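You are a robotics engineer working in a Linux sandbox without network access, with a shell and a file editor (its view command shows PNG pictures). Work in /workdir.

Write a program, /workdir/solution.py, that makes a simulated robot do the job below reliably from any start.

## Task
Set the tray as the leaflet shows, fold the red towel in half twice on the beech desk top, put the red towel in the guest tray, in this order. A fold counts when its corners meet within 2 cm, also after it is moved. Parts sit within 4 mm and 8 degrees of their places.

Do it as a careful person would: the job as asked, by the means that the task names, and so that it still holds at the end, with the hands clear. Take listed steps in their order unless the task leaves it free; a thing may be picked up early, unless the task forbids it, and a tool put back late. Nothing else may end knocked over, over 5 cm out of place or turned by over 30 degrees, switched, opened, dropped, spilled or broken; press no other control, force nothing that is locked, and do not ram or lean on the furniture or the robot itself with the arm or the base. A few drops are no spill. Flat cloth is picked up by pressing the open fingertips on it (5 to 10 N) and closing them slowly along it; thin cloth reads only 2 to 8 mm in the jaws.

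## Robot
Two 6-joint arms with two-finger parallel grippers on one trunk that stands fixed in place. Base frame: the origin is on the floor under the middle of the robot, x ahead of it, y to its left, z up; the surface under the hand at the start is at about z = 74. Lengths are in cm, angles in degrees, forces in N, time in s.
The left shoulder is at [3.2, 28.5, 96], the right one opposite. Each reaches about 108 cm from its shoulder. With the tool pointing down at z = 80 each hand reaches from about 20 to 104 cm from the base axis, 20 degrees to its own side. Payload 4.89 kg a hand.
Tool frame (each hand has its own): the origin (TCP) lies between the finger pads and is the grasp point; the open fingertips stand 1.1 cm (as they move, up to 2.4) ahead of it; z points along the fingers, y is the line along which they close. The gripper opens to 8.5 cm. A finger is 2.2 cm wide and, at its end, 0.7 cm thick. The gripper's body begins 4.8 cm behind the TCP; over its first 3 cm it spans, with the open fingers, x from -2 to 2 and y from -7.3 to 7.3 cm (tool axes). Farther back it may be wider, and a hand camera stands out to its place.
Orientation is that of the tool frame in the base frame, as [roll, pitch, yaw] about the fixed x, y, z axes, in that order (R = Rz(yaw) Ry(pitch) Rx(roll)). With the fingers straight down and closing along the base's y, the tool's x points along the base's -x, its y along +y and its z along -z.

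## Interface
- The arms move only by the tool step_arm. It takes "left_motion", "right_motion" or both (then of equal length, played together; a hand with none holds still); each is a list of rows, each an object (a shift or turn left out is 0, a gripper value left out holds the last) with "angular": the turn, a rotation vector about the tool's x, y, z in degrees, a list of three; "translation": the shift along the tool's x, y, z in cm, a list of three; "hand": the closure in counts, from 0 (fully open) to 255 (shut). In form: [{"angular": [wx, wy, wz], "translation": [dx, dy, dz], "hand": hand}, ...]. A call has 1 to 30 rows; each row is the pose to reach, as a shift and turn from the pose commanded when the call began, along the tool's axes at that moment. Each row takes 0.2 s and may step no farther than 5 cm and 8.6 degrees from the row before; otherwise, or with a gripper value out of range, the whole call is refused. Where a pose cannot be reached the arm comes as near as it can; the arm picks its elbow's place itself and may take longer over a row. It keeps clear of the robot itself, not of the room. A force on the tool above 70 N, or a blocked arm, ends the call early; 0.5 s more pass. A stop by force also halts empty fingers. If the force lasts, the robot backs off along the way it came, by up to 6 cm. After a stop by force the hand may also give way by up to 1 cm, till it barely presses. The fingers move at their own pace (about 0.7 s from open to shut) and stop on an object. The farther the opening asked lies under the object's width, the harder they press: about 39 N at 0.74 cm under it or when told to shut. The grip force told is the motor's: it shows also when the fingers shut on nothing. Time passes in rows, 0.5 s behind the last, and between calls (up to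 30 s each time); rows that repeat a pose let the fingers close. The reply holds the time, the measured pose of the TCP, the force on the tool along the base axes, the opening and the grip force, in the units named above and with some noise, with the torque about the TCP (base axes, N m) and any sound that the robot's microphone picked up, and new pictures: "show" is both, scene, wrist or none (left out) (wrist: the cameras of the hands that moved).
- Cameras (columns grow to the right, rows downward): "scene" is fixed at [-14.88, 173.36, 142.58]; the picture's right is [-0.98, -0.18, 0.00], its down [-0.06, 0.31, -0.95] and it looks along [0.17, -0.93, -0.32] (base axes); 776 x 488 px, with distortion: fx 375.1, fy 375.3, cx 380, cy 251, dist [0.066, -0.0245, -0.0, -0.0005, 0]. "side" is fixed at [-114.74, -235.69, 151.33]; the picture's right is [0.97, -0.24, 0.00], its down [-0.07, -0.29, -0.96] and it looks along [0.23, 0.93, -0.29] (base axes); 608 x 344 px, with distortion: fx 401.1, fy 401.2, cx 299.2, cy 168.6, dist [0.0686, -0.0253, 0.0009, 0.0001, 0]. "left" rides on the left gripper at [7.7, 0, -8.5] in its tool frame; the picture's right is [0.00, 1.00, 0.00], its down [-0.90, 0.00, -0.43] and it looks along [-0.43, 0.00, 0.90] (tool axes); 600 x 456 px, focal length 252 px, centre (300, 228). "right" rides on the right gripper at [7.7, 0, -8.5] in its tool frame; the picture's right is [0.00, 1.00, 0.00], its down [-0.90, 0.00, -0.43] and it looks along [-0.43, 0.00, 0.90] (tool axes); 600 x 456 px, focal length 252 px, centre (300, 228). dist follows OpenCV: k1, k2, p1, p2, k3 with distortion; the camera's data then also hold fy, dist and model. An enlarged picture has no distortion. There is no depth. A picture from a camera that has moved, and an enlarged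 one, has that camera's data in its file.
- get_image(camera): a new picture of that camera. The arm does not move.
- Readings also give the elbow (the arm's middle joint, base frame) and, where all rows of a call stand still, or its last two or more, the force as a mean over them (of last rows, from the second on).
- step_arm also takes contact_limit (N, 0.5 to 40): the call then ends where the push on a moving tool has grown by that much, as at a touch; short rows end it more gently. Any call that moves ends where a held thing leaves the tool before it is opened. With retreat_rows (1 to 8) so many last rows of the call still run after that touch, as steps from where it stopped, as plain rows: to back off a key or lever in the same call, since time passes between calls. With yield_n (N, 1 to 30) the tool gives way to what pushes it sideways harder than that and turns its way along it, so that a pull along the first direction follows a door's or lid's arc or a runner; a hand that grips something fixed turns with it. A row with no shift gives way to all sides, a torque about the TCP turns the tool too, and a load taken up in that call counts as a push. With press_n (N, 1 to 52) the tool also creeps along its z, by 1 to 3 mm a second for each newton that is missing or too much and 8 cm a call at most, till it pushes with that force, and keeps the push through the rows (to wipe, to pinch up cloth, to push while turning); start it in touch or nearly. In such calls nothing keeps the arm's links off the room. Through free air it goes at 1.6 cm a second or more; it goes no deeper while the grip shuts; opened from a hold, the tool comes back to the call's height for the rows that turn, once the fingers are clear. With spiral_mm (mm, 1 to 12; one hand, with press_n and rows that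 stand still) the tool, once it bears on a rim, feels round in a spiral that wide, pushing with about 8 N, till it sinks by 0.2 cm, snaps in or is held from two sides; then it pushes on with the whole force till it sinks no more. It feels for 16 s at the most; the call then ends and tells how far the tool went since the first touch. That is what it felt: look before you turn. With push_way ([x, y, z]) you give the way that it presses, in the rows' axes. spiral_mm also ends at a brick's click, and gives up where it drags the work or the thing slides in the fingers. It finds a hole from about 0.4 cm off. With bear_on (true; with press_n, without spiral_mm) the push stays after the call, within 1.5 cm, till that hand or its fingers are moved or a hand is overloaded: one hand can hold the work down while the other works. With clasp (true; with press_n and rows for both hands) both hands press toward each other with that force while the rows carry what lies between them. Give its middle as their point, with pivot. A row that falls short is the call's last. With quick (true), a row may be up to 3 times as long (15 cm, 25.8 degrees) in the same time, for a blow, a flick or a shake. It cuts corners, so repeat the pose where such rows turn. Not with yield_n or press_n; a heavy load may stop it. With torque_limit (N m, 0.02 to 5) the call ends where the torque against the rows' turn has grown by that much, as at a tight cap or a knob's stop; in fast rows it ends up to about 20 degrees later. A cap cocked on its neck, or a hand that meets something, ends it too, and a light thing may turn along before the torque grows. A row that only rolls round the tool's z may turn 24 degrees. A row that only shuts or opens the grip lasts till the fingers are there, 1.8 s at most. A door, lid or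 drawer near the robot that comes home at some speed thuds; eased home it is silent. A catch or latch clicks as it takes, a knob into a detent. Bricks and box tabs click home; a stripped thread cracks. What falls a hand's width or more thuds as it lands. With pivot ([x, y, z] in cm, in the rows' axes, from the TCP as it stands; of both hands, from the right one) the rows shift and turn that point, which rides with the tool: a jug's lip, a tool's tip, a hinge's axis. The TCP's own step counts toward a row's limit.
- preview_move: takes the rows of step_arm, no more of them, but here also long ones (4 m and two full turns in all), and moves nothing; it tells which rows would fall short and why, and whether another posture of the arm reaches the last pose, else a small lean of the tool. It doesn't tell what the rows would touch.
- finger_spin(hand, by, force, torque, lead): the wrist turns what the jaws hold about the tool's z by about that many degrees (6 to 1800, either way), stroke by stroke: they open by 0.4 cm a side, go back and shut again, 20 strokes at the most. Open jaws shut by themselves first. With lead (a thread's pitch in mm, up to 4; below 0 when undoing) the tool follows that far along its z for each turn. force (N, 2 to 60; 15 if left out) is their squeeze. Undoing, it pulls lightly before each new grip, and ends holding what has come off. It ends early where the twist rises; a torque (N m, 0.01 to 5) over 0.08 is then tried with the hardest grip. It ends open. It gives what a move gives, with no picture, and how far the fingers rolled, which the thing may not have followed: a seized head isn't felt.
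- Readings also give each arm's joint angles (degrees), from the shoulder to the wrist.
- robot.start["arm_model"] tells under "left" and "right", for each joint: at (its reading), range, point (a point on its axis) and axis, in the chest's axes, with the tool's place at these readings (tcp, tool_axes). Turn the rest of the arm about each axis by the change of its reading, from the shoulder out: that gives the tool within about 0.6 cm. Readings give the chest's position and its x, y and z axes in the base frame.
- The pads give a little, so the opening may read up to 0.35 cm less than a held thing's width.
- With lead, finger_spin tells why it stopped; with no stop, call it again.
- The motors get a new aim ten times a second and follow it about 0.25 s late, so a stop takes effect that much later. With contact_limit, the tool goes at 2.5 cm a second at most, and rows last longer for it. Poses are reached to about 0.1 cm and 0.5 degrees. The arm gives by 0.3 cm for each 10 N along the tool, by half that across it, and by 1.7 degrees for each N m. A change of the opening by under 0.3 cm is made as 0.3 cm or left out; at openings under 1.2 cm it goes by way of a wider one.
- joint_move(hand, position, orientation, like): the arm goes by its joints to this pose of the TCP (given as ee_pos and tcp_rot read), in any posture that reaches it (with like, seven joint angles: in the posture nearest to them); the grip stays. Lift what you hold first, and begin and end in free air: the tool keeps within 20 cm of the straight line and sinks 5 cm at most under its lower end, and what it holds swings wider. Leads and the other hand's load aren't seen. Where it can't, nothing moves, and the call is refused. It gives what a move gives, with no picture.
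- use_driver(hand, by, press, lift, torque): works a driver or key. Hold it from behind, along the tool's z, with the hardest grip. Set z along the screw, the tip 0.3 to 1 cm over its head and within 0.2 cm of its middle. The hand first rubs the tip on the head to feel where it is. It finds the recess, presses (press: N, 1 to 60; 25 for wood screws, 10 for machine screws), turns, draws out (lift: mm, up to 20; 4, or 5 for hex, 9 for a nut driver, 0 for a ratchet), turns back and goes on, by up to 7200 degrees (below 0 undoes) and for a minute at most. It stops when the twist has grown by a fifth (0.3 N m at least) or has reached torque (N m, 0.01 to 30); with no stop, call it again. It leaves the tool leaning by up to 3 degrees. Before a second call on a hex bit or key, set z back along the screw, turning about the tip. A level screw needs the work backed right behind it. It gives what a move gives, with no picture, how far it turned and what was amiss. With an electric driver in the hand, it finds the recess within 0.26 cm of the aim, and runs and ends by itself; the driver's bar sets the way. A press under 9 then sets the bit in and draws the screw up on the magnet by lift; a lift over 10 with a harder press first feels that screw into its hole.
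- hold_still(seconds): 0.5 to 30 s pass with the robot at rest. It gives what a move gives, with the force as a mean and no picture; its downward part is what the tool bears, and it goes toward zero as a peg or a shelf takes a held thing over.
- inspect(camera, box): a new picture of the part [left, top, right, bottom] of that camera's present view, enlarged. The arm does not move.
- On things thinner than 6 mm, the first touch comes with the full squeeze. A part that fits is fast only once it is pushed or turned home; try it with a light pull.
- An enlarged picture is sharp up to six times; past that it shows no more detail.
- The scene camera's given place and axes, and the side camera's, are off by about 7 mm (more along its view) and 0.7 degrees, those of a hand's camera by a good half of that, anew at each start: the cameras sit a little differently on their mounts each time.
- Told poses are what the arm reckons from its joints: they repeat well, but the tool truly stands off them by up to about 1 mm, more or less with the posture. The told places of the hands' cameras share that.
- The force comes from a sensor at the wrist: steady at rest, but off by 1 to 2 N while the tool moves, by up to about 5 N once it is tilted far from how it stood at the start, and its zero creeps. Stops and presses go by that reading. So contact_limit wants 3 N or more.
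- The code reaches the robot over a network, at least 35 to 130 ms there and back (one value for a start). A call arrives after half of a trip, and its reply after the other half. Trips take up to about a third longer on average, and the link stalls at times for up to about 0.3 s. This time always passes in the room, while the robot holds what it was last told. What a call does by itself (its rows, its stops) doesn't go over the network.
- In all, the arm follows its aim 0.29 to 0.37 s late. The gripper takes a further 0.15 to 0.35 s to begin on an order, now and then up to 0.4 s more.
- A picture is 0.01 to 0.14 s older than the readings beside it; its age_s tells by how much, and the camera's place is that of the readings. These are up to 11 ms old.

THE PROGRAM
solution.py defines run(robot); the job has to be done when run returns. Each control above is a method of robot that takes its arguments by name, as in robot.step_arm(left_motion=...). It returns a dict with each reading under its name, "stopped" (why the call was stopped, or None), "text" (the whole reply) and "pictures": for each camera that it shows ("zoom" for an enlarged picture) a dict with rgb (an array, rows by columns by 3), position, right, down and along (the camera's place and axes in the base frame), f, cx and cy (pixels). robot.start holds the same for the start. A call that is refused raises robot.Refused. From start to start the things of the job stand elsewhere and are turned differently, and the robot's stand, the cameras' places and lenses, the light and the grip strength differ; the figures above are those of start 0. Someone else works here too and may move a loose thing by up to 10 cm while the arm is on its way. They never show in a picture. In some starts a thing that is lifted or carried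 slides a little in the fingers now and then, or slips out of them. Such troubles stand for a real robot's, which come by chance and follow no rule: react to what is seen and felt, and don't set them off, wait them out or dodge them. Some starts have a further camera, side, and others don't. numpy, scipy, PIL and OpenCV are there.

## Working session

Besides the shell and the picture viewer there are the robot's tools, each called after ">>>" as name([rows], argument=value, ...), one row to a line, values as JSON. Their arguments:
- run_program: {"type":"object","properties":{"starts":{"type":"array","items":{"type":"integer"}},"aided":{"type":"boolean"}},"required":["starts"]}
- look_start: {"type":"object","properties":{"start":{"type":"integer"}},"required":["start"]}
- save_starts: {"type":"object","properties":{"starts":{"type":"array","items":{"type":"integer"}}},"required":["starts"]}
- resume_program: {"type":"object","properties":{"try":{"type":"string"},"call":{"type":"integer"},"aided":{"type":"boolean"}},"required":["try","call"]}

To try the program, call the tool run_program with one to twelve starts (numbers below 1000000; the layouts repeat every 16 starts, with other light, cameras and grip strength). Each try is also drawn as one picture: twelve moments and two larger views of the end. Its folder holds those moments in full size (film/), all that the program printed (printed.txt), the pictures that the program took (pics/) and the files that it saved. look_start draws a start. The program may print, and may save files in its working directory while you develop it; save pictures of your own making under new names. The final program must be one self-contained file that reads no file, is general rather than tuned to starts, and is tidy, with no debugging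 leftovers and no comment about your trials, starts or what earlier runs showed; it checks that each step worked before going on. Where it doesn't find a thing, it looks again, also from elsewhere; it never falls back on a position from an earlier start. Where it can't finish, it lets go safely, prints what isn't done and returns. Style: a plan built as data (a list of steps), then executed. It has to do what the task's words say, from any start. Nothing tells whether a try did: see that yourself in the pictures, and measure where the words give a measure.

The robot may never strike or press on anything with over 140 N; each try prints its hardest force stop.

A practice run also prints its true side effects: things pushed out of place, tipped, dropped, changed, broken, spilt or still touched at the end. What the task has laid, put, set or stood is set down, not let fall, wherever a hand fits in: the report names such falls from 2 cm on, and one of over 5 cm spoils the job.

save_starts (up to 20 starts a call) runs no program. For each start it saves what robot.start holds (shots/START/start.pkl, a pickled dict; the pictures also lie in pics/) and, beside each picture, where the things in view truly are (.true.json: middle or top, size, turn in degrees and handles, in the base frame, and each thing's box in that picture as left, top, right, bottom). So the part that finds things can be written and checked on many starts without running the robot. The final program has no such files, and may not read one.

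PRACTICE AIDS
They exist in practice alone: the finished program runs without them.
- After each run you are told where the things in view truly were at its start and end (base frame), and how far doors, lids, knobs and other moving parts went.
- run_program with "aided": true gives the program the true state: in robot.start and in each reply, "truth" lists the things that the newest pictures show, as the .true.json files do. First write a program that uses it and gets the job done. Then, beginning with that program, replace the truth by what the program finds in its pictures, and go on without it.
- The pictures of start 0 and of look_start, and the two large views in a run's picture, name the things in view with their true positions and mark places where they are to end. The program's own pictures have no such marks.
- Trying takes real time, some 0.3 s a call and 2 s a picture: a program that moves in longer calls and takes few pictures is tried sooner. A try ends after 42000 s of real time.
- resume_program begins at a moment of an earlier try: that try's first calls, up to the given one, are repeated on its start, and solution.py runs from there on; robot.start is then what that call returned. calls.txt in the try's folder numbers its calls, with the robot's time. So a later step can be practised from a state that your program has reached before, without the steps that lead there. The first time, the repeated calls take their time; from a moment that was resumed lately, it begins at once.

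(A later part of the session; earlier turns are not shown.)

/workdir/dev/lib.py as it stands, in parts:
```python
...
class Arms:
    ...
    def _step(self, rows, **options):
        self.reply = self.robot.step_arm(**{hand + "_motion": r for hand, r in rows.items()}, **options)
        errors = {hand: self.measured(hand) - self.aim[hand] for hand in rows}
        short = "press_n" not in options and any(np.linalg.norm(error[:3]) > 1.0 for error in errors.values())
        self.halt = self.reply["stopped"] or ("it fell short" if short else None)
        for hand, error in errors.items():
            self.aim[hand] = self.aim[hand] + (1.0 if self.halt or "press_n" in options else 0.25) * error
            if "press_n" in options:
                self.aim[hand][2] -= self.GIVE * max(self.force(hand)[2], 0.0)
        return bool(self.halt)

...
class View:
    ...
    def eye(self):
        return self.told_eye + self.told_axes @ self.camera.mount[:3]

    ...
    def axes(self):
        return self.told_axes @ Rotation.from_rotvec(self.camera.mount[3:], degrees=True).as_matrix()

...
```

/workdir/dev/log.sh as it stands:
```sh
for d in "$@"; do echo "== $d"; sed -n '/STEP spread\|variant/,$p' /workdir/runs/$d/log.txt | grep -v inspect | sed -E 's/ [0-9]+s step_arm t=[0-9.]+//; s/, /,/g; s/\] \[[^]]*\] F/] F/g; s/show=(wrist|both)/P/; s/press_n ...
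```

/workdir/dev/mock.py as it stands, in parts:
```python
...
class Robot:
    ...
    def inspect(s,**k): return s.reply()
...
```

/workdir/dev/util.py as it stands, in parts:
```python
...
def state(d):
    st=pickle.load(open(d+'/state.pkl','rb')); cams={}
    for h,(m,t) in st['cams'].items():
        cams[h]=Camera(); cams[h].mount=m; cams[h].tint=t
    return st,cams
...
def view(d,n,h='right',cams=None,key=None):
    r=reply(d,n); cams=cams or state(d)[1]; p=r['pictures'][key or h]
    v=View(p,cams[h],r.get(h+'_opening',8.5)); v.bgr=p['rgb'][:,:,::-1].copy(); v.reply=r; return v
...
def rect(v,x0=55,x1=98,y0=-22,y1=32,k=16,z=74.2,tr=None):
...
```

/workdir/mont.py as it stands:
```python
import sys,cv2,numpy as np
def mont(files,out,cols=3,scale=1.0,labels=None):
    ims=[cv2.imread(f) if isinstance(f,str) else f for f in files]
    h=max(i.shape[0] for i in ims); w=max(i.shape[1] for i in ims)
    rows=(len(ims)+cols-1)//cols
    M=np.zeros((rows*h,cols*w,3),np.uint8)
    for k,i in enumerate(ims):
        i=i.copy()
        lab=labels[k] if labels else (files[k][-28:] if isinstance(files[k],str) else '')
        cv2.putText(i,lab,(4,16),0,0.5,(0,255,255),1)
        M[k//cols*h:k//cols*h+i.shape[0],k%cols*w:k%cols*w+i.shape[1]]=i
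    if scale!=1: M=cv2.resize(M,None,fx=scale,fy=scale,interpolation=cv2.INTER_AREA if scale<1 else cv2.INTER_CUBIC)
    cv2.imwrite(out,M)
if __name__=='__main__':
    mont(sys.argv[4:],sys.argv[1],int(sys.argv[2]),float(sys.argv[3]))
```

View /workdir/view/b.png

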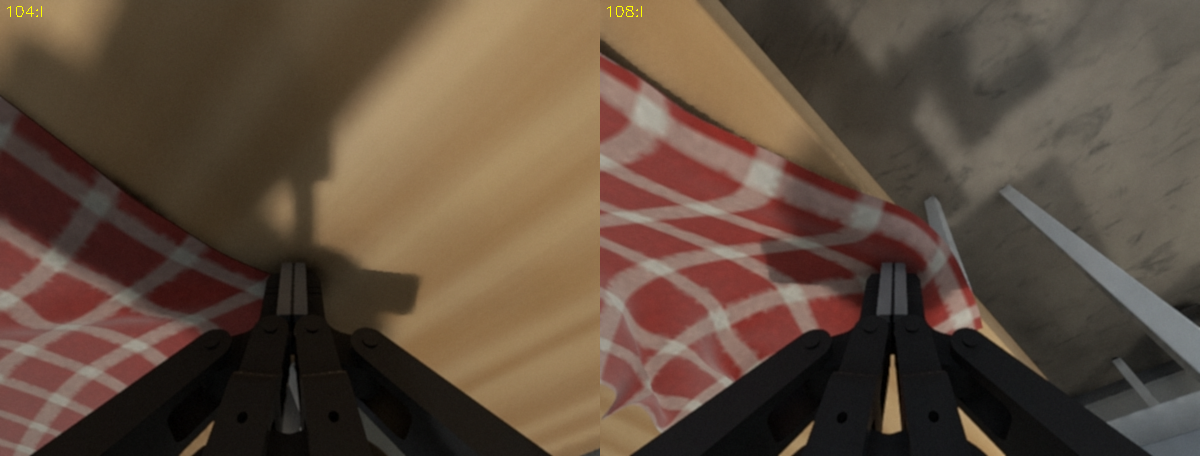

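```bash
cd /workdir/dev && cat sheet.py util.py; ls; for s in 48 49 50 51 54 63; do echo == $s; sed -n '/STEP spread/,$p' ../runs/032_start$s/log.txt | grep -E "inspect|TRUTH|STEP|SETBACK|pinched|stretched" | sed -E 's/ [0-9]+s inspect.*//; s/TRUTH \[\[.*\]\] //' | cut -c1-70 | tr '\n' '|' | sed 's/  */ /g' | cut -c1-1500; echo; done
```

```text
"""sheet.py RUN k cols [first last]: rectified zooms with truth corners, one row per start"""
from util import *
rows=[]; k=float(sys.argv[2]); a,b=(int(x) for x in sys.argv[3:5]) if len(sys.argv)>3 else (0,99)
for d in sorted(glob.glob(f'/workdir/runs/{sys.argv[1]}_start*'),key=lambda d:int(d.split('start')[-1])):
    log=open(d+'/log.txt').read(); row=[]; F=state(d)[0].get('front',57.3); last=None
    for n,h in re.findall(r'^#(\d+) .*inspect.* camera=(\w+)',log,re.M):
        v=view(d,int(n),h,key='zoom'); t=truth(v.reply).get('red towel')
        if t and t['own_corners']==last: continue
        last=t and t['own_corners']; c=v.eye+v.axes[:,2]*0; ray=v.axes@np.append((v.size/2-v.centre)/v.focal,1); c=v.eye+ray*(74-v.eye[2])/ray[2]
        im=rect(v,int(F-3),int(F+35),int(c[1]-26),int(c[1]+26),k=k); row.append((im,d.split('start')[-1]+' #'+n))
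    if row: rows.append(row[a:b])
n=max(map(len,rows)); blank=(np.zeros((5,5,3),np.uint8),''); cells=[(r+[blank]*n)[i] for r in rows for i in range(n)]
mont([c[0] for c in cells],'/workdir/view/a.png',n,1.0,[c[1] for c in cells])
import sys; sys.path[:0]=['/workdir/dev','/workdir']
from lib import *
import glob,pickle,time,os,re
from mont import mont
np.set_printoptions(precision=2,suppress=True,linewidth=200)
def truth(r): return {(x['name']+('_top' if 'top' in x else '')):x for x in (r.get('truth') or [])}
def state(d):
    st=pickle.load(open(d+'/state.pkl','rb')); cams={}
    for h,(m,t) in st['cams'].items():
        cams[h]=Camera(); cams[h].mount=m; cams[h].tint=t
    return st,cams
def reply(d,n): return pickle.load(open(d+'/reply_%03d.pkl'%n,'rb'))
def view(d,n,h='right',cams=None,key=None):
    r=reply(d,n); cams=cams or state(d)[1]; p=r['pictures'][key or h]
    v=View(p,cams[h],r.get(h+'_opening',8.5)); v.bgr=p['rgb'][:,:,::-1].copy(); v.reply=r; return v
def dots(im,px,col=(0,255,0),k=1,r=1):
    for p in np.reshape(px,(-1,2)): cv2.circle(im,tuple(((p+.5)*k).astype(int).tolist()),r,col,-1)
def lastn(d,key):
    return [int(f[-7:-4]) for f in sorted(glob.glob(d+'/reply_*.pkl')) if key in pickle.load(open(f,'rb'))['pictures']]
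def rect(v,x0=55,x1=98,y0=-22,y1=32,k=16,z=74.2,tr=None):
    g=plane(np.arange(x1,x0,-1/k),np.arange(y1,y0,-1/k),z); im=sample(v.bgr,v.project(g))
    for x in range(60,x1,5): cv2.putText(im,str(x),(0,int((x1-x)*k)+4),0,0.35,(255,255,255),1)
    for y in range(-50,y1,5): cv2.putText(im,'|%d'%y,(int((y1-y)*k)-1,im.shape[0]-3),0,0.35,(255,255,255),1)
    t=truth(v.reply).get('red towel')
    if t:
        for i,c in enumerate(t['own_corners']):
            p=(int((y1-c[1])*k),int((x1-c[0])*k)); cv2.circle(im,p,3,(0,255,0),-1); cv2.putText(im,str(i+1),(p[0]+4,p[1]-4-8*(i%2)),0,0.4,(0,255,0),1)
    return im
import lib
lib.note=print; lib.snapshot=lambda *a:0
class B:
    def __init__(s,d):
        st,s.cameras=state(d); s.desk=st['desk']; s.wood=st['wood']; s.front=float(np.median(WORK_X[np.argmax(s.wood[:, np.abs(WORK_Y) < 20.0], axis=0)])); s.places={x:st['places'][x.name] for x in PARTS+RINGS}
def mark(im,p,x1=98,y1=32,k=16,col=(255,255,0),d=None):
    q=lambda p:(int((y1-p[1])*k),int((x1-p[0])*k)); cv2.circle(im,q(p),4,col,1)
    if d is not None: cv2.line(im,q(p),q(p[:2]+3*d),col,1)
__pycache__
base.py
common.py
common_old.py
debug.py
e_all.py
e_f1.py
e_f2.py
e_pose.py
e_prev.py
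e_survey.py
e_t1.py
e_t2.py
e_tray.py
e_x.py
g_towel_013.py.txt
lib.py
log.sh
mock.py
old
p.py
pics.py
prof.py
rep.sh
sheet.py
short.sh
t1.py
t10.py
t11.py
t12.py
t13.py
t14.py
t15.py
t16.py
t17.py
t18.py
t2.py
t3.py
t4.py
t5.py
t6.py
t7.py
t8.py
t9.py
util.py
zooms.py
== 48
STEP spread the towel out|#61| sides 9.4 16.4 / 19.1 26.5 diag 23.1 27.3 all 27.34| pinched [0.32]|#69| sides 20.1 18.9 / 24.3 33.1 diag 41.2 15.0 all 41.16| pinched [0.29]| stretched to 42.7|#80| sides 25.4 20.2 / 34.9 36.6 diag 43.8 18.0 all 43.85| pinched [0.29, 0.25]| stretched to 34.3|SETBACK the fingers do not bear on the towel|STEP spread the towel out|#100| sides 26.8 14.9 / 39.2 37.6 diag 43.2 43.4 all 43.37|STEP smooth its corners|SETBACK the hands were stopped: stopped in row 3 (right hand): the hel|#117| sides 23.5 19.0 / 26.5 12.6 diag 32.8 10.1 all 32.78|STEP spread the towel out|#119| sides 23.5 19.0 / 26.5 12.6 diag 32.8 10.1 all 32.78| pinched [0.25]|#127| sides 12.5 17.8 / 17.9 33.4 diag 35.4 16.6 all 35.42| pinched [0.25]| stretched to 35.0|#138| sides 7.7 14.2 / 31.6 37.6 diag 36.0 36.0 all 37.61| pinched [0.61, 0.36]| stretched to 36.0|#152| sides 5.5 11.9 / 39.3 37.2 diag 41.9 35.6 all 41.94| pinched [0.29, 0.4]| stretched to 35.1|#166| sides 19.7 18.3 / 34.9 39.1 diag 41.6 41.4 all 41.60|STEP smooth its corners|SETBACK the hands were stopped: stopped in row 3 (right hand): the hel|#184| sides 19.4 20.0 / 36.2 35.5 diag 40.1 41.6 all 41.62|STEP spread the towel out|#186| sides 19.4 20.0 / 36.2 35.5 diag 40.1 41.6 all 41.62| pinched [1.12, 0.55]| stretched to 33.3|#199| sides 18.5 19.9 / 34.9 39.0 diag 41.2 42.0 all 42.04| pinched [0.25, 0.21]| stretched to 34.4|#211| sides 23.7 23.4 / 32.7 35.7 diag 41.6 41.4 all 41.55|STEP smooth its corners|SETBACK the

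== 49
STEP spread the towel out|#59| sides 10.5 17.8 / 18.3 24.7 diag 24.0 26.1 all 26.12| pinched [0.2]|#67| sides 25.6 10.4 / 21.8 34.6 diag 11.9 43.6 all 43.62| pinched [0.33]| stretched to 43.0|#79| sides 23.9 26.3 / 37.0 37.6 diag 16.8 45.7 all 45.70| pinched [0.33, 0.29]| stretched to 34.0|#94| sides 26.5 26.6 / 39.4 37.4 diag 46.5 46.9 all 46.88|STEP smooth its corners|SETBACK the right hand was stopped: stopped in row 4 (right hand): the|#113| sides 18.1 16.9 / 29.5 15.8 diag 32.8 19.3 all 32.75|STEP spread the towel out|#115| sides 18.1 16.9 / 29.5 15.8 diag 32.8 19.3 all 32.75| pinched [0.24]|#123| sides 8.9 19.6 / 16.8 26.8 diag 35.6 9.2 all 35.60| pinched [0.29]| stretched to 37.5|#135| sides 13.7 25.4 / 28.1 35.1 diag 39.5 16.2 all 39.52| pinched [0.4, 0.24]| stretched to 32.0|#149| sides 26.6 24.0 / 37.7 33.9 diag 44.8 42.8 all 44.82|STEP smooth its corners|SETBACK the hands were stopped: stopped in row 3 (right hand): the hel|#167| sides 26.9 25.6 / 36.6 32.6 diag 40.6 46.0 all 45.97|STEP spread the towel out|#169| sides 26.9 25.6 / 36.6 32.6 diag 40.6 46.0 all 45.97| pinched [0.29, 0.24]| stretched to 36.3|#184| sides 26.1 26.3 / 37.7 38.4 diag 46.6 45.8 all 46.64|STEP smooth its corners|SETBACK the hands were stopped: stopped in row 3 (right hand): the hel|#202| sides 27.3 26.5 / 36.6 38.3 diag 45.4 46.8 all 46.82|STEP smooth its corners|SETBACK the hands were stopped: stopped in row 3 (right hand): the hel|

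== 50
STEP spread the towel out|#55| sides 9.9 15.1 / 9.1 23.0 diag 20.4 17.5 all 22.97| pinched [0.27]|#63| sides 12.1 15.5 / 22.0 25.3 diag 37.3 10.2 all 37.34| pinched [0.46]| stretched to 40.1|#74| sides 15.0 14.7 / 37.6 33.7 diag 40.7 26.0 all 40.72| pinched [0.53, 0.3]| stretched to 33.4|#87| sides 23.9 11.0 / 37.1 29.2 diag 39.2 20.9 all 39.19| pinched [0.34, 0.27]| stretched to 33.2|#102| sides 25.7 11.1 / 30.1 32.6 diag 39.3 30.5 all 39.29| pinched [0.42]|#111| sides 19.4 15.8 / 26.0 21.7 diag 39.1 6.7 all 39.15| pinched [0.34]| stretched to 40.9|#122| sides 22.2 15.3 / 36.0 30.3 diag 39.9 18.8 all 39.92| pinched [0.34, 0.23]| stretched to 34.9|#138| sides 16.1 17.1 / 38.6 35.6 diag 39.5 41.7 all 41.73| pinched [0.27, 0.53]| stretched to 34.4|#152| sides 22.2 23.7 / 36.4 36.2 diag 43.4 42.3 all 43.41|STEP smooth its corners|SETBACK the hands were stopped: stopped in row 3 (right hand): the hel|#170| sides 24.0 24.0 / 38.0 36.7 diag 43.0 45.4 all 45.37|STEP spread the towel out|#172| sides 24.0 24.0 / 38.0 36.7 diag 43.0 45.4 all 45.37| pinched [0.46, 0.23]| stretched to 33.7|#187| sides 20.1 24.9 / 38.8 37.7 diag 45.1 43.4 all 45.11|STEP smooth its corners|SETBACK the hands were stopped: stopped in row 3 (right hand): the hel|#207| sides 25.8 18.1 / 34.3 10.2 diag 35.3 14.6 all 35.26|STEP spread the towel out|#209| sides 25.8 18.1 / 34.3 10.2 diag 35.3 14.6 all 35.26| pinched [0.27]|#218| sides 21.1 9.6 / 31.1 20.8 diag 40.3 13.3 all 40.33| pinched [0.76]| stretched to 41.

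== 51
STEP spread the towel out|#55| sides 10.2 11.9 / 16.5 23.9 diag 20.9 24.3 all 24.26| pinched [0.26]|#63| sides 8.1 19.8 / 20.2 32.8 diag 39.1 13.1 all 39.14| pinched [0.17]| stretched to 44.0|#74| sides 24.9 21.2 / 37.7 37.3 diag 47.9 18.4 all 47.92| pinched [0.36, 0.23]| stretched to 34.6|#89| sides 23.6 23.5 / 39.3 36.4 diag 46.7 42.3 all 46.65|STEP smooth its corners|SETBACK the hands were stopped: stopped in row 3 (right hand): the hel|#107| sides 24.9 26.1 / 37.2 38.1 diag 46.0 44.9 all 46.04|STEP smooth its corners|SETBACK the hands were stopped: stopped in row 3 (right hand): the hel|#125| sides 27.0 26.3 / 36.9 38.6 diag 46.2 46.2 all 46.22|STEP smooth its corners|SETBACK the hands were stopped: stopped in row 3 (right hand): the hel|#143| sides 27.0 26.3 / 37.2 38.3 diag 46.4 46.0 all 46.38|STEP smooth its corners|SETBACK the hands were stopped: stopped in row 3 (right hand): the hel|

== 54
STEP spread the towel out|#63| sides 10.8 19.7 / 13.6 24.6 diag 26.8 20.2 all 26.83| pinched [0.23]|#71| sides 6.5 25.9 / 14.8 38.1 diag 40.5 14.3 all 40.49| pinched [0.42]| stretched to 38.5|#82| sides 12.4 22.8 / 36.5 37.2 diag 43.2 25.4 all 43.22| pinched [0.23, 0.95]| stretched to 35.8|#97| sides 26.4 26.4 / 38.9 37.8 diag 47.0 46.1 all 46.99|STEP smooth its corners|SETBACK the right hand was stopped: stopped in row 4 (right hand): the|#119| sides 25.4 26.5 / 5.1 6.3 diag 28.2 24.8 all 28.19|#121| sides 25.4 26.5 / 5.1 6.3 diag 28.2 24.8 all 28.19|SETBACK the towel is not to be seen|#127| sides 25.4 26.5 / 5.1 6.3 diag 28.2 24.8 all 28.19|#129| sides 25.4 26.5 / 5.1 6.3 diag 28.2 24.8 all 28.19|#133| sides 25.4 26.5 / 5.1 6.3 diag 28.2 24.8 all 28.19|#135| sides 25.4 26.5 / 5.1 6.3 diag 28.2 24.8 all 28.19|SETBACK the towel is not to be seen|#141| sides 25.4 26.5 /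 5.1 6.3 diag 28.2 24.8 all 28.19|#143| sides 25.4 26.5 / 5.1 6.3 diag 28.2 24.8 all 28.19|#147| sides 25.4 26.5 / 5.1 6.3 diag 28.2 24.8 all 28.19|#149| sides 25.4 26.5 / 5.1 6.3 diag 28.2 24.8 all 28.19|SETBACK the towel is not to be seen|

== 63
STEP spread the towel out|#55| sides 9.8 14.0 / 18.5 26.8 diag 23.1 26.6 all 26.78|#57| sides 9.8 14.0 / 18.5 26.8 diag 23.1 26.6 all 26.78| pinched [0.21]|#65| sides 22.2 20.3 / 27.3 26.0 diag 7.5 44.9 all 44.87| pinched [0.21]| stretched to 44.0|#77| sides 21.1 26.1 / 38.4 34.5 diag 16.7 46.4 all 46.37| pinched [1.29]|#86| sides 18.9 17.3 / 33.1 31.3 diag 16.0 46.4 all 46.43| pinched [0.27]| stretched to 43.9|#97| sides 19.9 23.2 / 38.1 35.5 diag 19.3 46.3 all 46.33| pinched [0.24, 0.21]| stretched to 33.7|#110| sides 24.9 26.3 / 39.6 34.5 diag 46.5 43.2 all 46.49|STEP smooth its corners|SETBACK the hands were stopped: stopped in row 3 (right hand): the hel|#130| sides 27.3 26.6 / 38.7 37.8 diag 45.5 48.0 all 48.00|STEP spread the towel out|#132| sides 27.3 26.6 / 38.7 37.8 diag 45.5 48.0 all 48.00|SETBACK the towel is not in the left hand|STEP spread the towel out|#143| sides 26.8 25.5 / 37.2 39.4 diag 45.5 47.1 all 47.15| pinched [0.24, 0.24]| stretched to 35.2|#157| sides 20.5 26.5 / 39.6 38.2 diag 47.5 43.2 all 47.48|STEP smooth its corners|SETBACK the hands were stopped: stopped in row 3 (right hand): the hel|#176| sides 21.0 26.6 / 37.3 38.4 diag 46.4 42.7 all 46.43|STEP smooth its corners|SETBACK the hands were stopped: stopped in row 3 (right hand): the hel|
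```

```bash
cd /workdir/dev && cat > sh2.py <<'EOF'
"""sh2.py k cols RUN_start:n,n,n ...: rectified zooms with truth corners"""
from util import *
k=float(sys.argv[1]); ims=[]; names=[]
for a in sys.argv[3:]:
    r,ns=a.split(':'); d='/workdir/runs/'+r; log=open(d+'/log.txt').read(); F=state(d)[0].get('front',57.3)
    for n in ns.split(','):
        h=re.search(r'^#%s .*inspect.* camera=(\w+)'%n,log,re.M).group(1)
        v=view(d,int(n),h,key='zoom'); ray=v.axes@np.append((v.size/2-v.centre)/v.focal,1); c=v.eye+ray*(74-v.eye[2])/ray[2]
        w=float(os.environ.get('W',25))
        ims.append(rect(v,int(F-3),int(F+37),int(c[1]-w),int(c[1]+w),k=k)); names.append(r.split('start')[-1]+' #'+n)
mont(ims,'/workdir/view/a.png',int(sys.argv[2]),1.0,names)
EOF
python sh2.py 9 4 032_start49:79,94 032_start54:82,97 032_start51:74,89 032_start63:97,110 032_start48:80,100 032_start50:138,152
```

```text
(no output)
```

View /workdir/view/a.png

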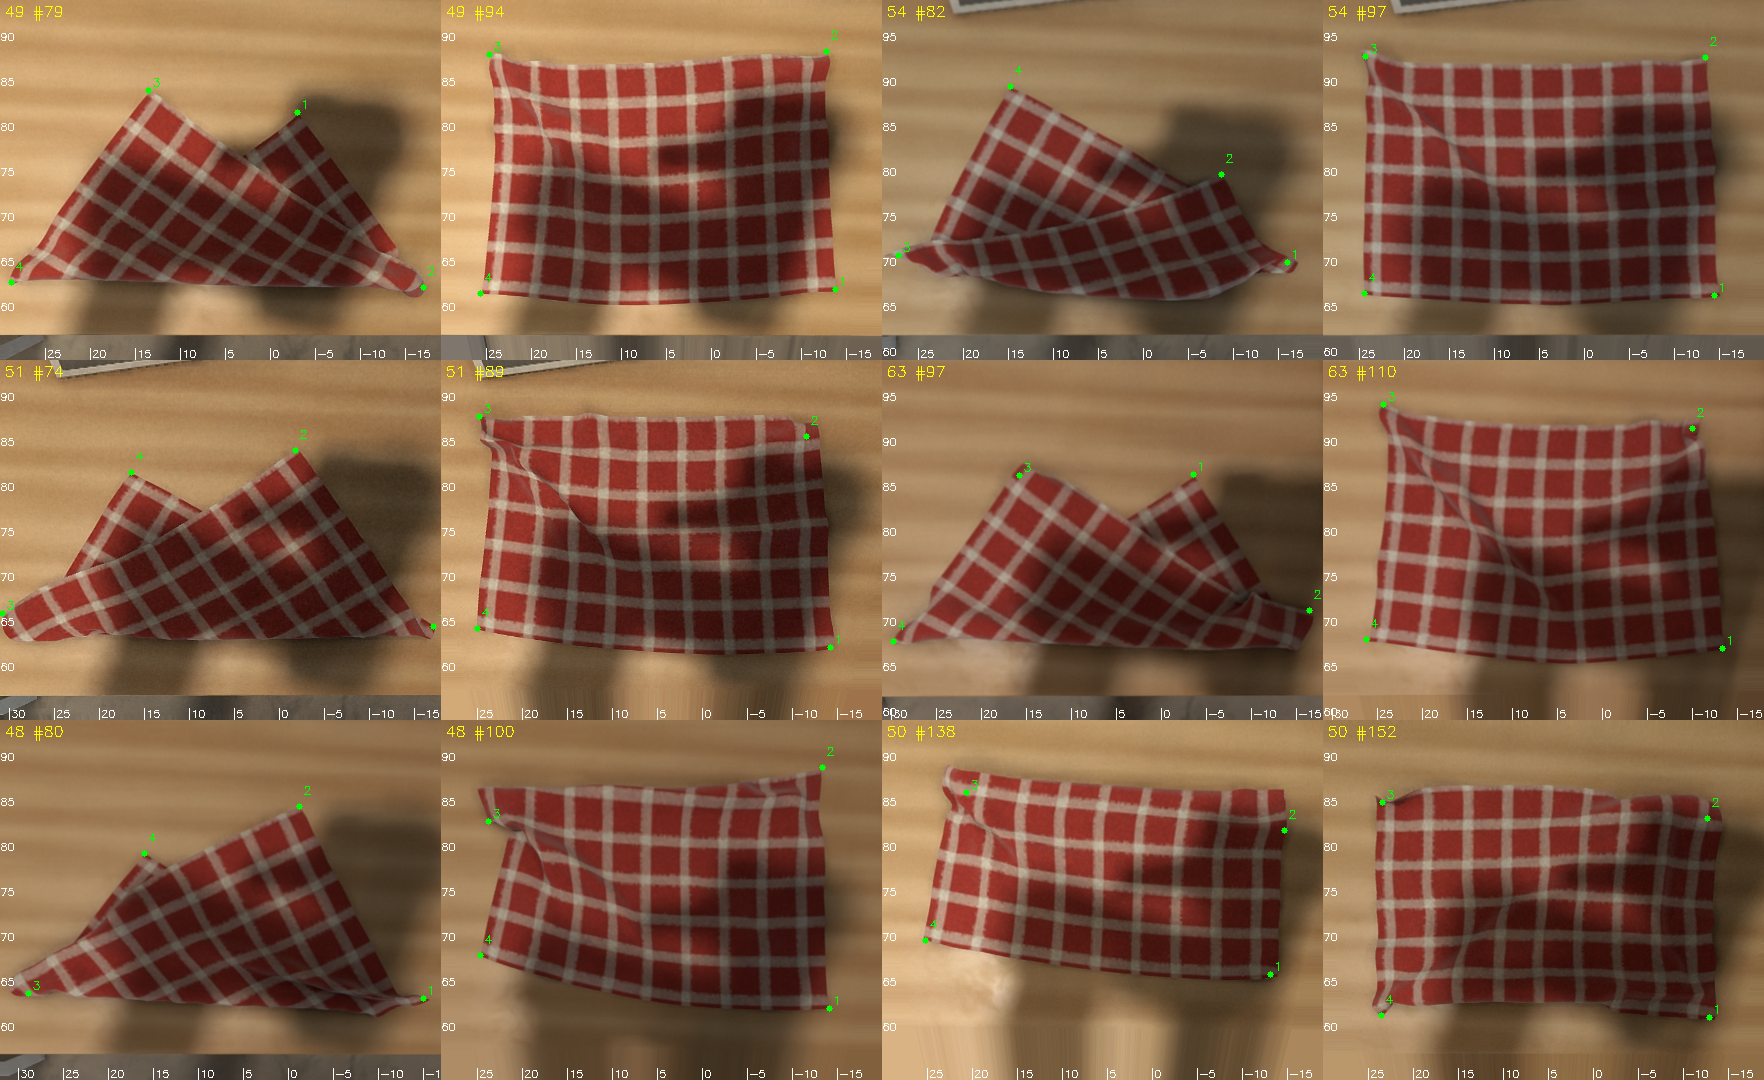

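```bash
cd /workdir/dev && for s in 49 51; do grep -A1 -E "^STEP" ../runs/032_start$s/log.txt | grep -E "^(#|STEP)" | cut -c1-40 | tr '\n' '|' | cut -c1-900; echo; done; sed -n '/STEP spread/,/STEP smooth/p' ../runs/032_start51/log.txt | grep '^#' | sed -E 's/ \|.*//; s/step_arm //' | cut -c1-24 | tr '\n' '|'
cat > sh3.py <<'EOF'
"""sh3.py k cols x0 x1 y0 y1 RUN_start:n,n ...: rectified parts of zooms (x relative to front)"""
from util import *
k=float(sys.argv[1]); ims=[]; names=[]; x0,x1,y0,y1=map(int,sys.argv[3:7])
for a in sys.argv[7:]:
    r,ns=a.split(':'); d='/workdir/runs/'+r; log=open(d+'/log.txt').read(); F=int(state(d)[0].get('front',57.3))
    for n in ns.split(','):
        h=re.search(r'^#%s .*inspect.* camera=(\w+)'%n,log,re.M).group(1)
        v=view(d,int(n),h,key='zoom'); ims.append(rect(v,F+x0,F+x1,y0,y1,k=k)); names.append(r.split('start')[-1]+' #'+n)
mont(ims,'/workdir/view/a.png',int(sys.argv[2]),1.0,names)
EOF
python sh3.py 18 2 20 35 -18 29 032_start51:89,107,125 032_start63:110 032_start48:100 032_start50:138,152 032_start63:157
```

```text
STEP find the tea things|#1 9s step_arm t=2.2 | l7 [76.96, 23.03,|STEP set the clay cup in the large ring|#13 139s step_arm t=48.4 | r7 [71.5, -27|STEP set the tea strainer in the clay cu|#27 198s step_arm t=76.7 | r7 [82.49, -2|STEP set the clay lid in the tea straine|#38 264s step_arm t=99.7 | r11 [64.43, -|STEP set the sugar pot in the small ring|#48 342s step_arm t=122.9 | r10 [87.52, |STEP spread the towel out|#58 414s step_arm t=146.1 | l10 [74.31, |STEP smooth its corners|STEP spread the towel out|#114 1429s step_arm t=293.6 | l12 [60.67|STEP smooth its corners|STEP spread the towel out|#168 2595s step_arm t=441.5 | l12 [67.46|STEP smooth its corners|STEP smooth its corners|

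STEP find the tea things|#1 8s step_arm t=1.9 | l6 [76.94, 23.06,|STEP set the clay cup in the large ring|#13 138s step_arm t=46.9 | r10 [82.13, -|STEP set the tea strainer in the clay cu|#23 182s step_arm t=68.0 | r12 [72.48, -|STEP set the clay lid in the tea straine|#34 239s step_arm t=90.3 | r9 [65.76, -2|STEP set the sugar pot in the small ring|#44 307s step_arm t=112.0 | r9 [87.48, -|STEP spread the towel out|#54 374s step_arm t=134.1 | l10 [74.27, |STEP smooth its corners|STEP smooth its corners|STEP smooth its corners|STEP smooth its corners|

#54 374s t=134.1|#55 376s inspect camera=|#56 388s t=137.4|#57 397s t=139.1|#58 424s t=142.4|#59 443s t=144.3|#60 493s t=149.6|#61 537s t=154.9|#62 568s t=158.0|#63 570s inspect camera=|#64 596s t=161.1|#65 612s t=162.7|#66 711s t=170.6|#67 727s t=172.6|#68 760s t=175.9|#69 786s t=178.6|#70 827s t=182.6|#71 846s t=184.9|#72 852s t=186.7|#73 860s t=190.2|#74 861s inspect camera=|#75 875s t=194.7|#76 888s t=196.4|#77 899s t=197.9|#78 943s t=202.5|#79 959s t=203.8|#80 1002s t=207.7|#81 1026s t=209.6|#82 1046s t=211.7|#83 1095s t=216.3|#84 1115s t=217.8|#85 1130s t=219.3|#86 1149s t=221.8|#87 1155s t=223.5|#88 1162s t=226.6|#89 1163s inspect camera|
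```

View /workdir/view/a.png

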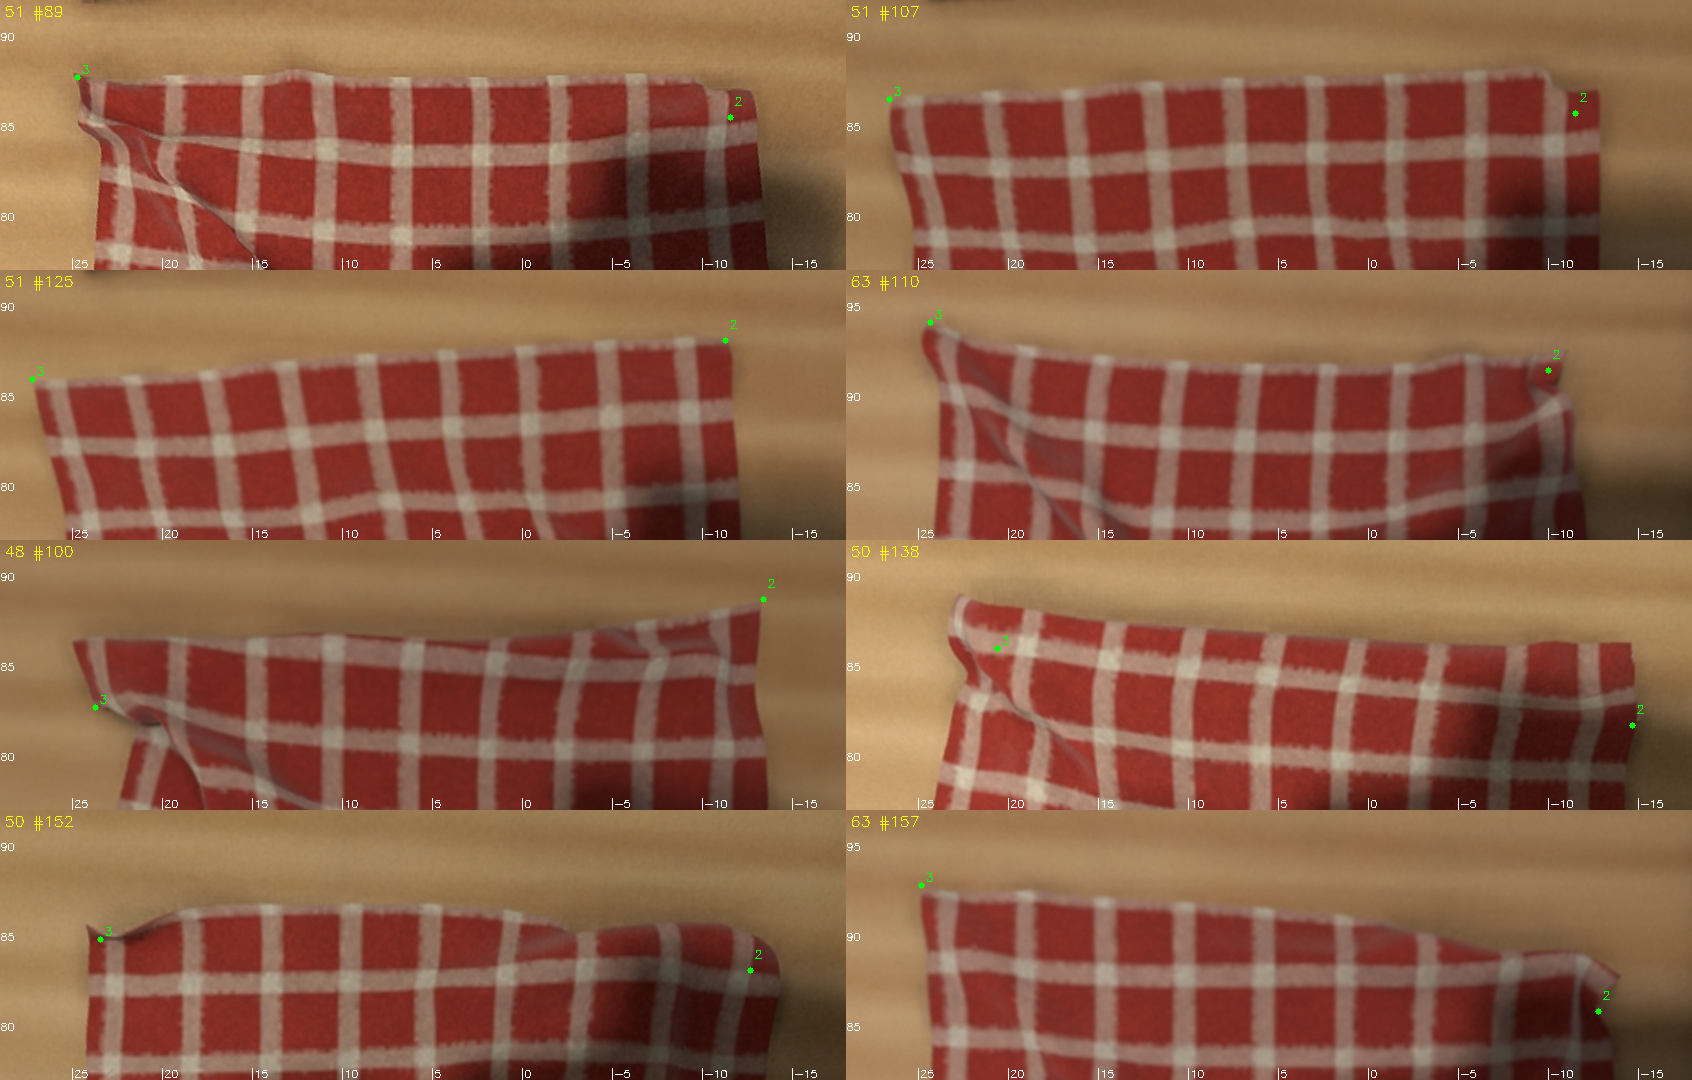

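```bash
cd /workdir/dev && for s in 48 49 50 51 54 63; do echo "== $s"; sh log.sh 032_start$s | grep -E "^#[0-9]+ \| [lr]([5-9]|1[0-9]) .* p3.0 P" | sed -E 's/ o0.00 p3.0 P//; s/ \| / /' | tr '\n' '|' | cut -c1-1100; echo; done
```

```text
== 48
#107 l12 [91.35,25.15,76.58] F[-0.6,-0.8,0.3]|#110 l12 [60.62,26.08,76.6] F[16.3,-19.4,2.1]|#173 l13 [89.95,26.85,76.55] F[-6.7,-7.8,3.9]|#177 l13 [59.02,27.12,76.4] F[2.2,-0.2,4.1]|#218 l12 [90.34,25.95,76.6] F[-7.4,-9.0,4.4]|#221 l12 [59.64,27.15,76.4] F[1.7,-1.3,2.2]|

== 49
#101 l11 [88.48,26.82,76.54] F[-2.0,-3.1,4.1]|#105 l11 [59.0,25.69,76.56] F[13.2,-19.3,0.3]|#156 l11 [86.86,26.2,76.56] F[0.4,-0.3,-0.2]|#160 l10 [58.2,22.72,76.51] F[7.1,-8.5,3.2]|#191 l10 [89.03,27.41,76.54] F[-1.9,-2.4,2.9]|#195 l10 [59.03,28.54,76.54] F[2.1,-3.2,4.6]|#209 l12 [88.98,28.53,76.53] F[-1.6,-2.3,2.3]|#213 l12 [58.7,29.3,76.51] F[14.9,-20.3,1.3]|

== 50
#159 l12 [90.28,26.04,76.49] F[0.2,-0.2,-0.1]|#163 l12 [59.4,26.25,76.53] F[6.2,-7.1,4.1]|#195 l11 [89.46,25.93,76.43] F[0.7,-0.2,0.6]|#200 l11 [59.23,25.44,76.53] F[21.1,-23.9,1.1]|#251 l11 [89.25,25.86,76.56] F[-0.6,-1.3,3.3]|#255 l11 [59.62,23.28,76.55] F[1.1,0.4,1.2] STOP stopped in row 11 (left hand): the force on the tool passed its limit  TEXT stops so far: 1,the hardest at 76 N|#286 l11 [89.23,26.65,76.54] F[0.6,-2.4,2.6] TEXT stops so far: 1,the hardest at 76 N|#291 l11 [59.36,25.94,76.61] F[7.4,-9.3,3.1] TEXT stops so far: 1,the hardest at 76 N|

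== 51
#96 l11 [89.92,25.8,76.52] F[-2.4,-2.2,4.0]|#100 l11 [59.87,25.98,76.5] F[1.4,-1.8,2.8]|#114 l11 [89.7,27.16,76.51] F[-1.6,-1.9,3.0]|#118 l11 [59.36,27.32,76.49] F[1.2,-1.5,2.6]|#132 l11 [88.5,28.13,76.49] F[-2.4,-2.1,3.6]|#136 l11 [58.27,27.03,76.47] F[1.8,-1.8,3.0]|#150 l12 [88.21,28.6,76.5] F[-1.6,-1.9,3.7]|#154 l11 [58.2,26.74,76.5] F[5.6,-7.9,3.5]|

== 54
#104 l10 [93.36,25.91,76.56] F[-3.0,-3.2,3.4]|#108 l10 [63.78,24.97,76.54] F[14.0,-18.0,2.7]|

== 63
#118 l11 [94.17,27.13,76.52] F[-1.2,-1.5,2.6]|#123 l11 [64.29,26.83,76.52] F[7.8,-13.0,1.2]|#164 l10 [93.56,25.72,76.52] F[-1.6,-0.9,4.0]|#169 l10 [63.57,26.34,76.53] F[0.8,-1.0,2.8]|#183 l11 [93.72,26.89,76.52] F[-1.3,-1.0,3.4]|#188 l11 [63.67,26.15,76.56] F[20.2,-28.7,0.6]|
```

```bash
cd /workdir/dev && python sh2.py 9 4 032_start48:138,152,166,186,199,211 032_start50:172,187 032_start49:169,184 032_start63:143,157
```

```text
(no output)
```

View /workdir/view/a.png

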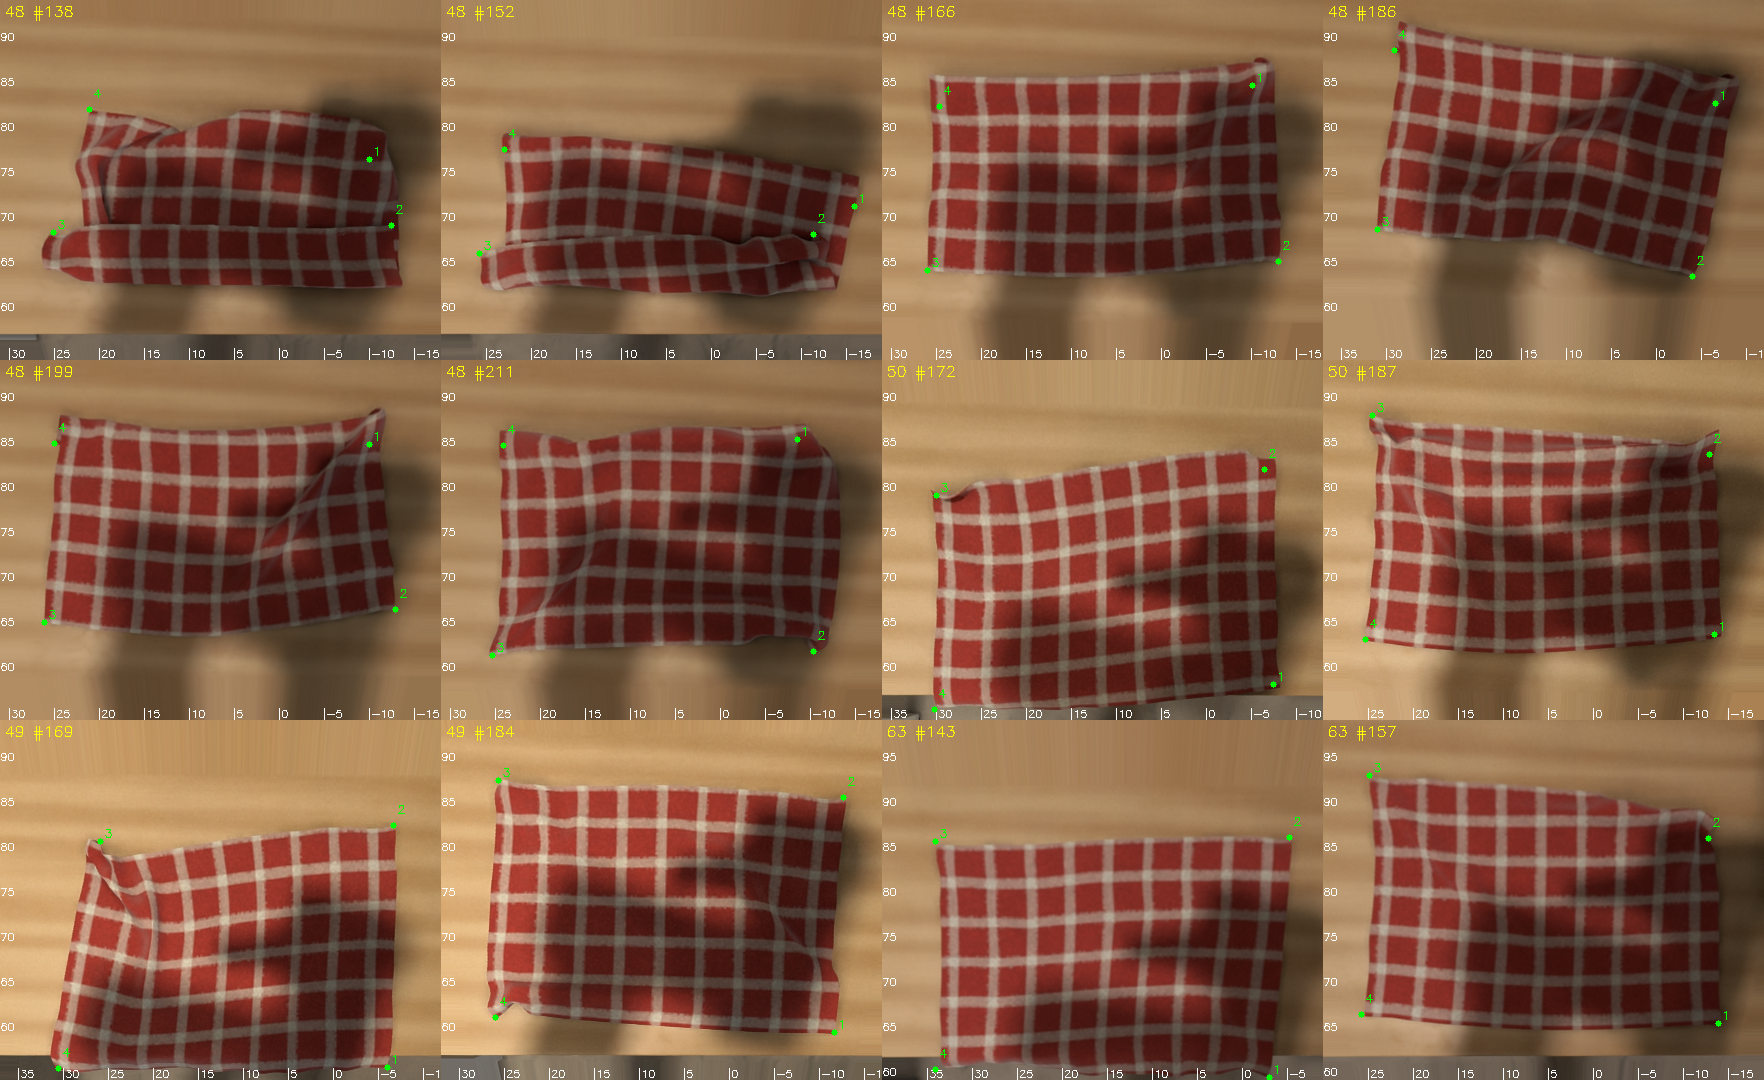

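```bash
cd /workdir/dev && grep -n -A22 "^def fold_once" g_towel_013.py.txt | cut -c1-200; for d in ../runs/013_start* ../runs/015_start*; do echo "== $d"; sed -n '/STEP spread/,$p' $d/log.txt | grep -E "inspect|TRUTH|STEP|SETBACK" | sed -E 's/ [0-9]+s inspect.*//; s/TRUTH \[\[.*\]\] //; s/ diag.*//; s/ sides//' | cut -c1-40 | tr '\n' '|' | sed 's/  */ /g' | cut -c1-600; echo; done
```

```text
== ../runs/013_start33
STEP spread_towel|#58| pairs 10.5 17.8 all 26.12|#66| pairs 23.1 10.4 all 45.41|#77| pairs 24.9 26.4 all 46.52|STEP fold_lengthwise|#89| pairs 26.8 27.0 all 46.97|STEP fold_across|#100| pairs 8.9 0.8 all 39.70|STEP stow_towel|#110| pairs 10.8 1.6 all 10.85|#120| pairs 5.0 0.5 all 4.97|

== ../runs/013_start37
STEP spread_towel|#56| pairs 10.1 16.1 all 24.02|#64| pairs 17.9 13.8 all 33.61|#75| pairs 17.1 15.7 all 36.32|STEP fold_lengthwise|#87| pairs 21.7 26.5 all 45.45|STEP fold_across|#98| pairs 0.5 0.6 all 39.50|STEP stow_towel|#108| pairs 1.9 9.0 all 12.20|#118| pairs 2.2 2.1 all 6.11|

== ../runs/013_start38
STEP spread_towel|#56| pairs 10.8 19.7 all 26.83|#64| pairs 18.4 23.9 all 44.52|#75| pairs 24.8 27.1 all 47.30|STEP fold_lengthwise|#86| pairs 26.2 23.3 all 45.38|

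== ../runs/013_start42
STEP spread_towel|#56| pairs 9.7 20.5 all 27.67|#64| pairs 10.6 18.1 all 36.27|#75| pairs 12.6 21.7 all 37.57|STEP fold_lengthwise|#86| pairs 26.1 20.4 all 45.37|

== ../runs/013_start46
STEP spread_towel|#56| pairs 9.5 18.6 all 20.37|#64| pairs 19.8 21.0 all 33.81|#75| pairs 25.3 19.0 all 38.47|STEP fold_lengthwise|#86| pairs 25.1 14.7 all 35.39|

== ../runs/013_start47
STEP spread_towel|#60| pairs 9.8 14.0 all 26.78|#62| pairs 9.8 14.0 all 26.78|#70| pairs 14.1 22.1 all 43.87|#81| pairs 23.5 25.6 all 45.40|STEP fold_lengthwise|#93| pairs 20.0 27.3 all 45.56|STEP fold_across|#104| pairs 3.4 0.8 all 40.30|STEP stow_towel|#114| pairs 5.9 0.9 all 6.11|#124| pairs 3.6 1.9 all 4.75|

== ../runs/015_start48

== ../runs/015_start49
STEP spread|#57| pairs 10.5 17.8 / 18.3 24.7 all 26.12|#65| pairs 13.1 14.1 / 28.9 28.6 all 41.06|#76| pairs 23.9 26.5 / 37.7 34.5 all 46.36|#84| pairs 17.4 18.2 / 38.2 28.5 all 45.44|#95| pairs 26.0 22.2 / 38.4 35.9 all 46.42|#108| pairs 26.4 24.3 / 38.4 36.9 all 46.11|#121| pairs 26.0 25.8 / 32.3 36.1 all 45.96|#134| pairs 27.1 23.2 / 30.3 34.7 all 41.36|#147| pairs 24.9 18.4 / 31.9 28.3 all 41.33|#155| pairs 17.5 23.0 / 24.5 18.7 all 41.38|#166| pairs 25.9 25.9 / 32.3 37.3 all 42.06|

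== ../runs/015_start50
STEP spread|#99| pairs 9.9 15.1 / 9.1 23.0 all 22.97|#107| pairs 15.1 20.5 / 30.1 21.5 all 41.66|#118| pairs 24.3 24.6 / 34.1 37.5 all 45.66|#131| pairs 26.2 25.1 / 39.4 35.8 all 47.03|

== ../runs/015_start51
STEP spread|#56| pairs 10.2 11.9 / 16.5 23.9 all 24.26|#64| pairs 15.1 18.5 / 24.4 34.3 all 42.33|#75| pairs 25.6 20.2 / 33.1 37.6 all 47.73|#88| pairs 25.9 24.1 / 38.0 37.8 all 47.94|#101| pairs 27.1 21.1 / 34.9 39.1 all 45.23|STEP fold_once|#113| pairs 27.8 25.3 / 4.7 1.9 all 29.56|STEP fold_twice|#125| pairs 0.8 9.4 / 10.6 3.0 all 11.00|STEP stow_towel|#135| pairs 0.7 3.2 / 5.2 2.8 all 5.77|

== ../runs/015_start54

== ../runs/015_start63
STEP spread|#57| pairs 9.8 14.0 / 18.5 26.8 all 26.78|#59| pairs 9.8 14.0 / 18.5 26.8 all 26.78|#67| pairs 18.6 11.9 / 27.2 33.2 all 44.59|#78| pairs 26.3 26.6 / 36.9 37.6 all 46.11|#91| pairs 26.8 25.7 / 39.6 36.4 all 47.27|#104| pairs 26.6 26.5 / 37.3 39.6 all 47.57|STEP fold_once|#116| pairs 27.7 27.6 / 1.1 0.7 all 27.95|STEP fold_twice|#128| pairs 2.5 2.1 / 0.7 2.2 all 3.13|STEP stow_towel|#138| pairs 2.4 2.0 / 1.3 2.9 all 2.91|
```

```bash
cd /workdir/dev && grep -n -A24 "^def fold_lengthwise" g_towel_013.py.txt | cut -c1-200; python sh2.py 9 4 013_start33:89,100 013_start37:87,98 013_start47:93,104 015_start51:101,113
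```

```text
172:def fold_lengthwise(bench):
173-    """Lift the flat towel by the middles of its short edges, so that it hangs in two halves, and lay it down so."""
174-    cloth, front = see_towel(bench, "left", work_centre(bench), 0.15), bench.front
175-    if not lies_flat(cloth):
176-        raise Trouble("the towel does not lie flat")
177-    box, grips = cloth.box(), {}
178-    along, away = (axis * np.sign(axis[index]) for axis, index in zip(box.axes, (1, 0)))
179-    for hand in HANDS:
180-        outward = SIDE[hand] * along
181-        end = box.centre @ outward + box.size[0] / 2
182-        middle = cloth.span(away, outward, end - 4.0, end - 1.0)[0] + TOWEL_SHORT / 2 + 0.1
183-        end = cloth.span(outward, away, middle - 2.0, middle + 2.0)[1]
184-        grips[hand] = middle * away + (end - 1.7) * outward, bearing(-outward)
185-    pinch(bench, cloth, grips, 5.0)
186-    yaws = {"left": -90.0, "right": 90.0}
187-    carry_taut(bench, hands_apart(bench) - 0.5, yaws, (box.centre[0], 15.0))
188-    carry_taut(bench, stretch(bench, TOWEL_LONG), yaws, (front - 2.5, 14.5), (front - 2.5, 8.5), (front + 8.0, 4.0), (front + 18.0, 0.6))
189-    let_go(bench, HANDS, 4.0)
190-
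191-
192-def check_folded(cloth, size, slack):
193-    box = cloth.box()
194-    note('   folded? share %.3f' % cloth.share, box.centre.round(1), box.size.round(1), round(bearing(box.axes[0]), 1), round(box.misfit, 1))
195-    if np.any(np.abs(box.size - size) > slack) or box.misfit > 2.5:
196-        raise Trouble("the towel's edges do not meet")
```

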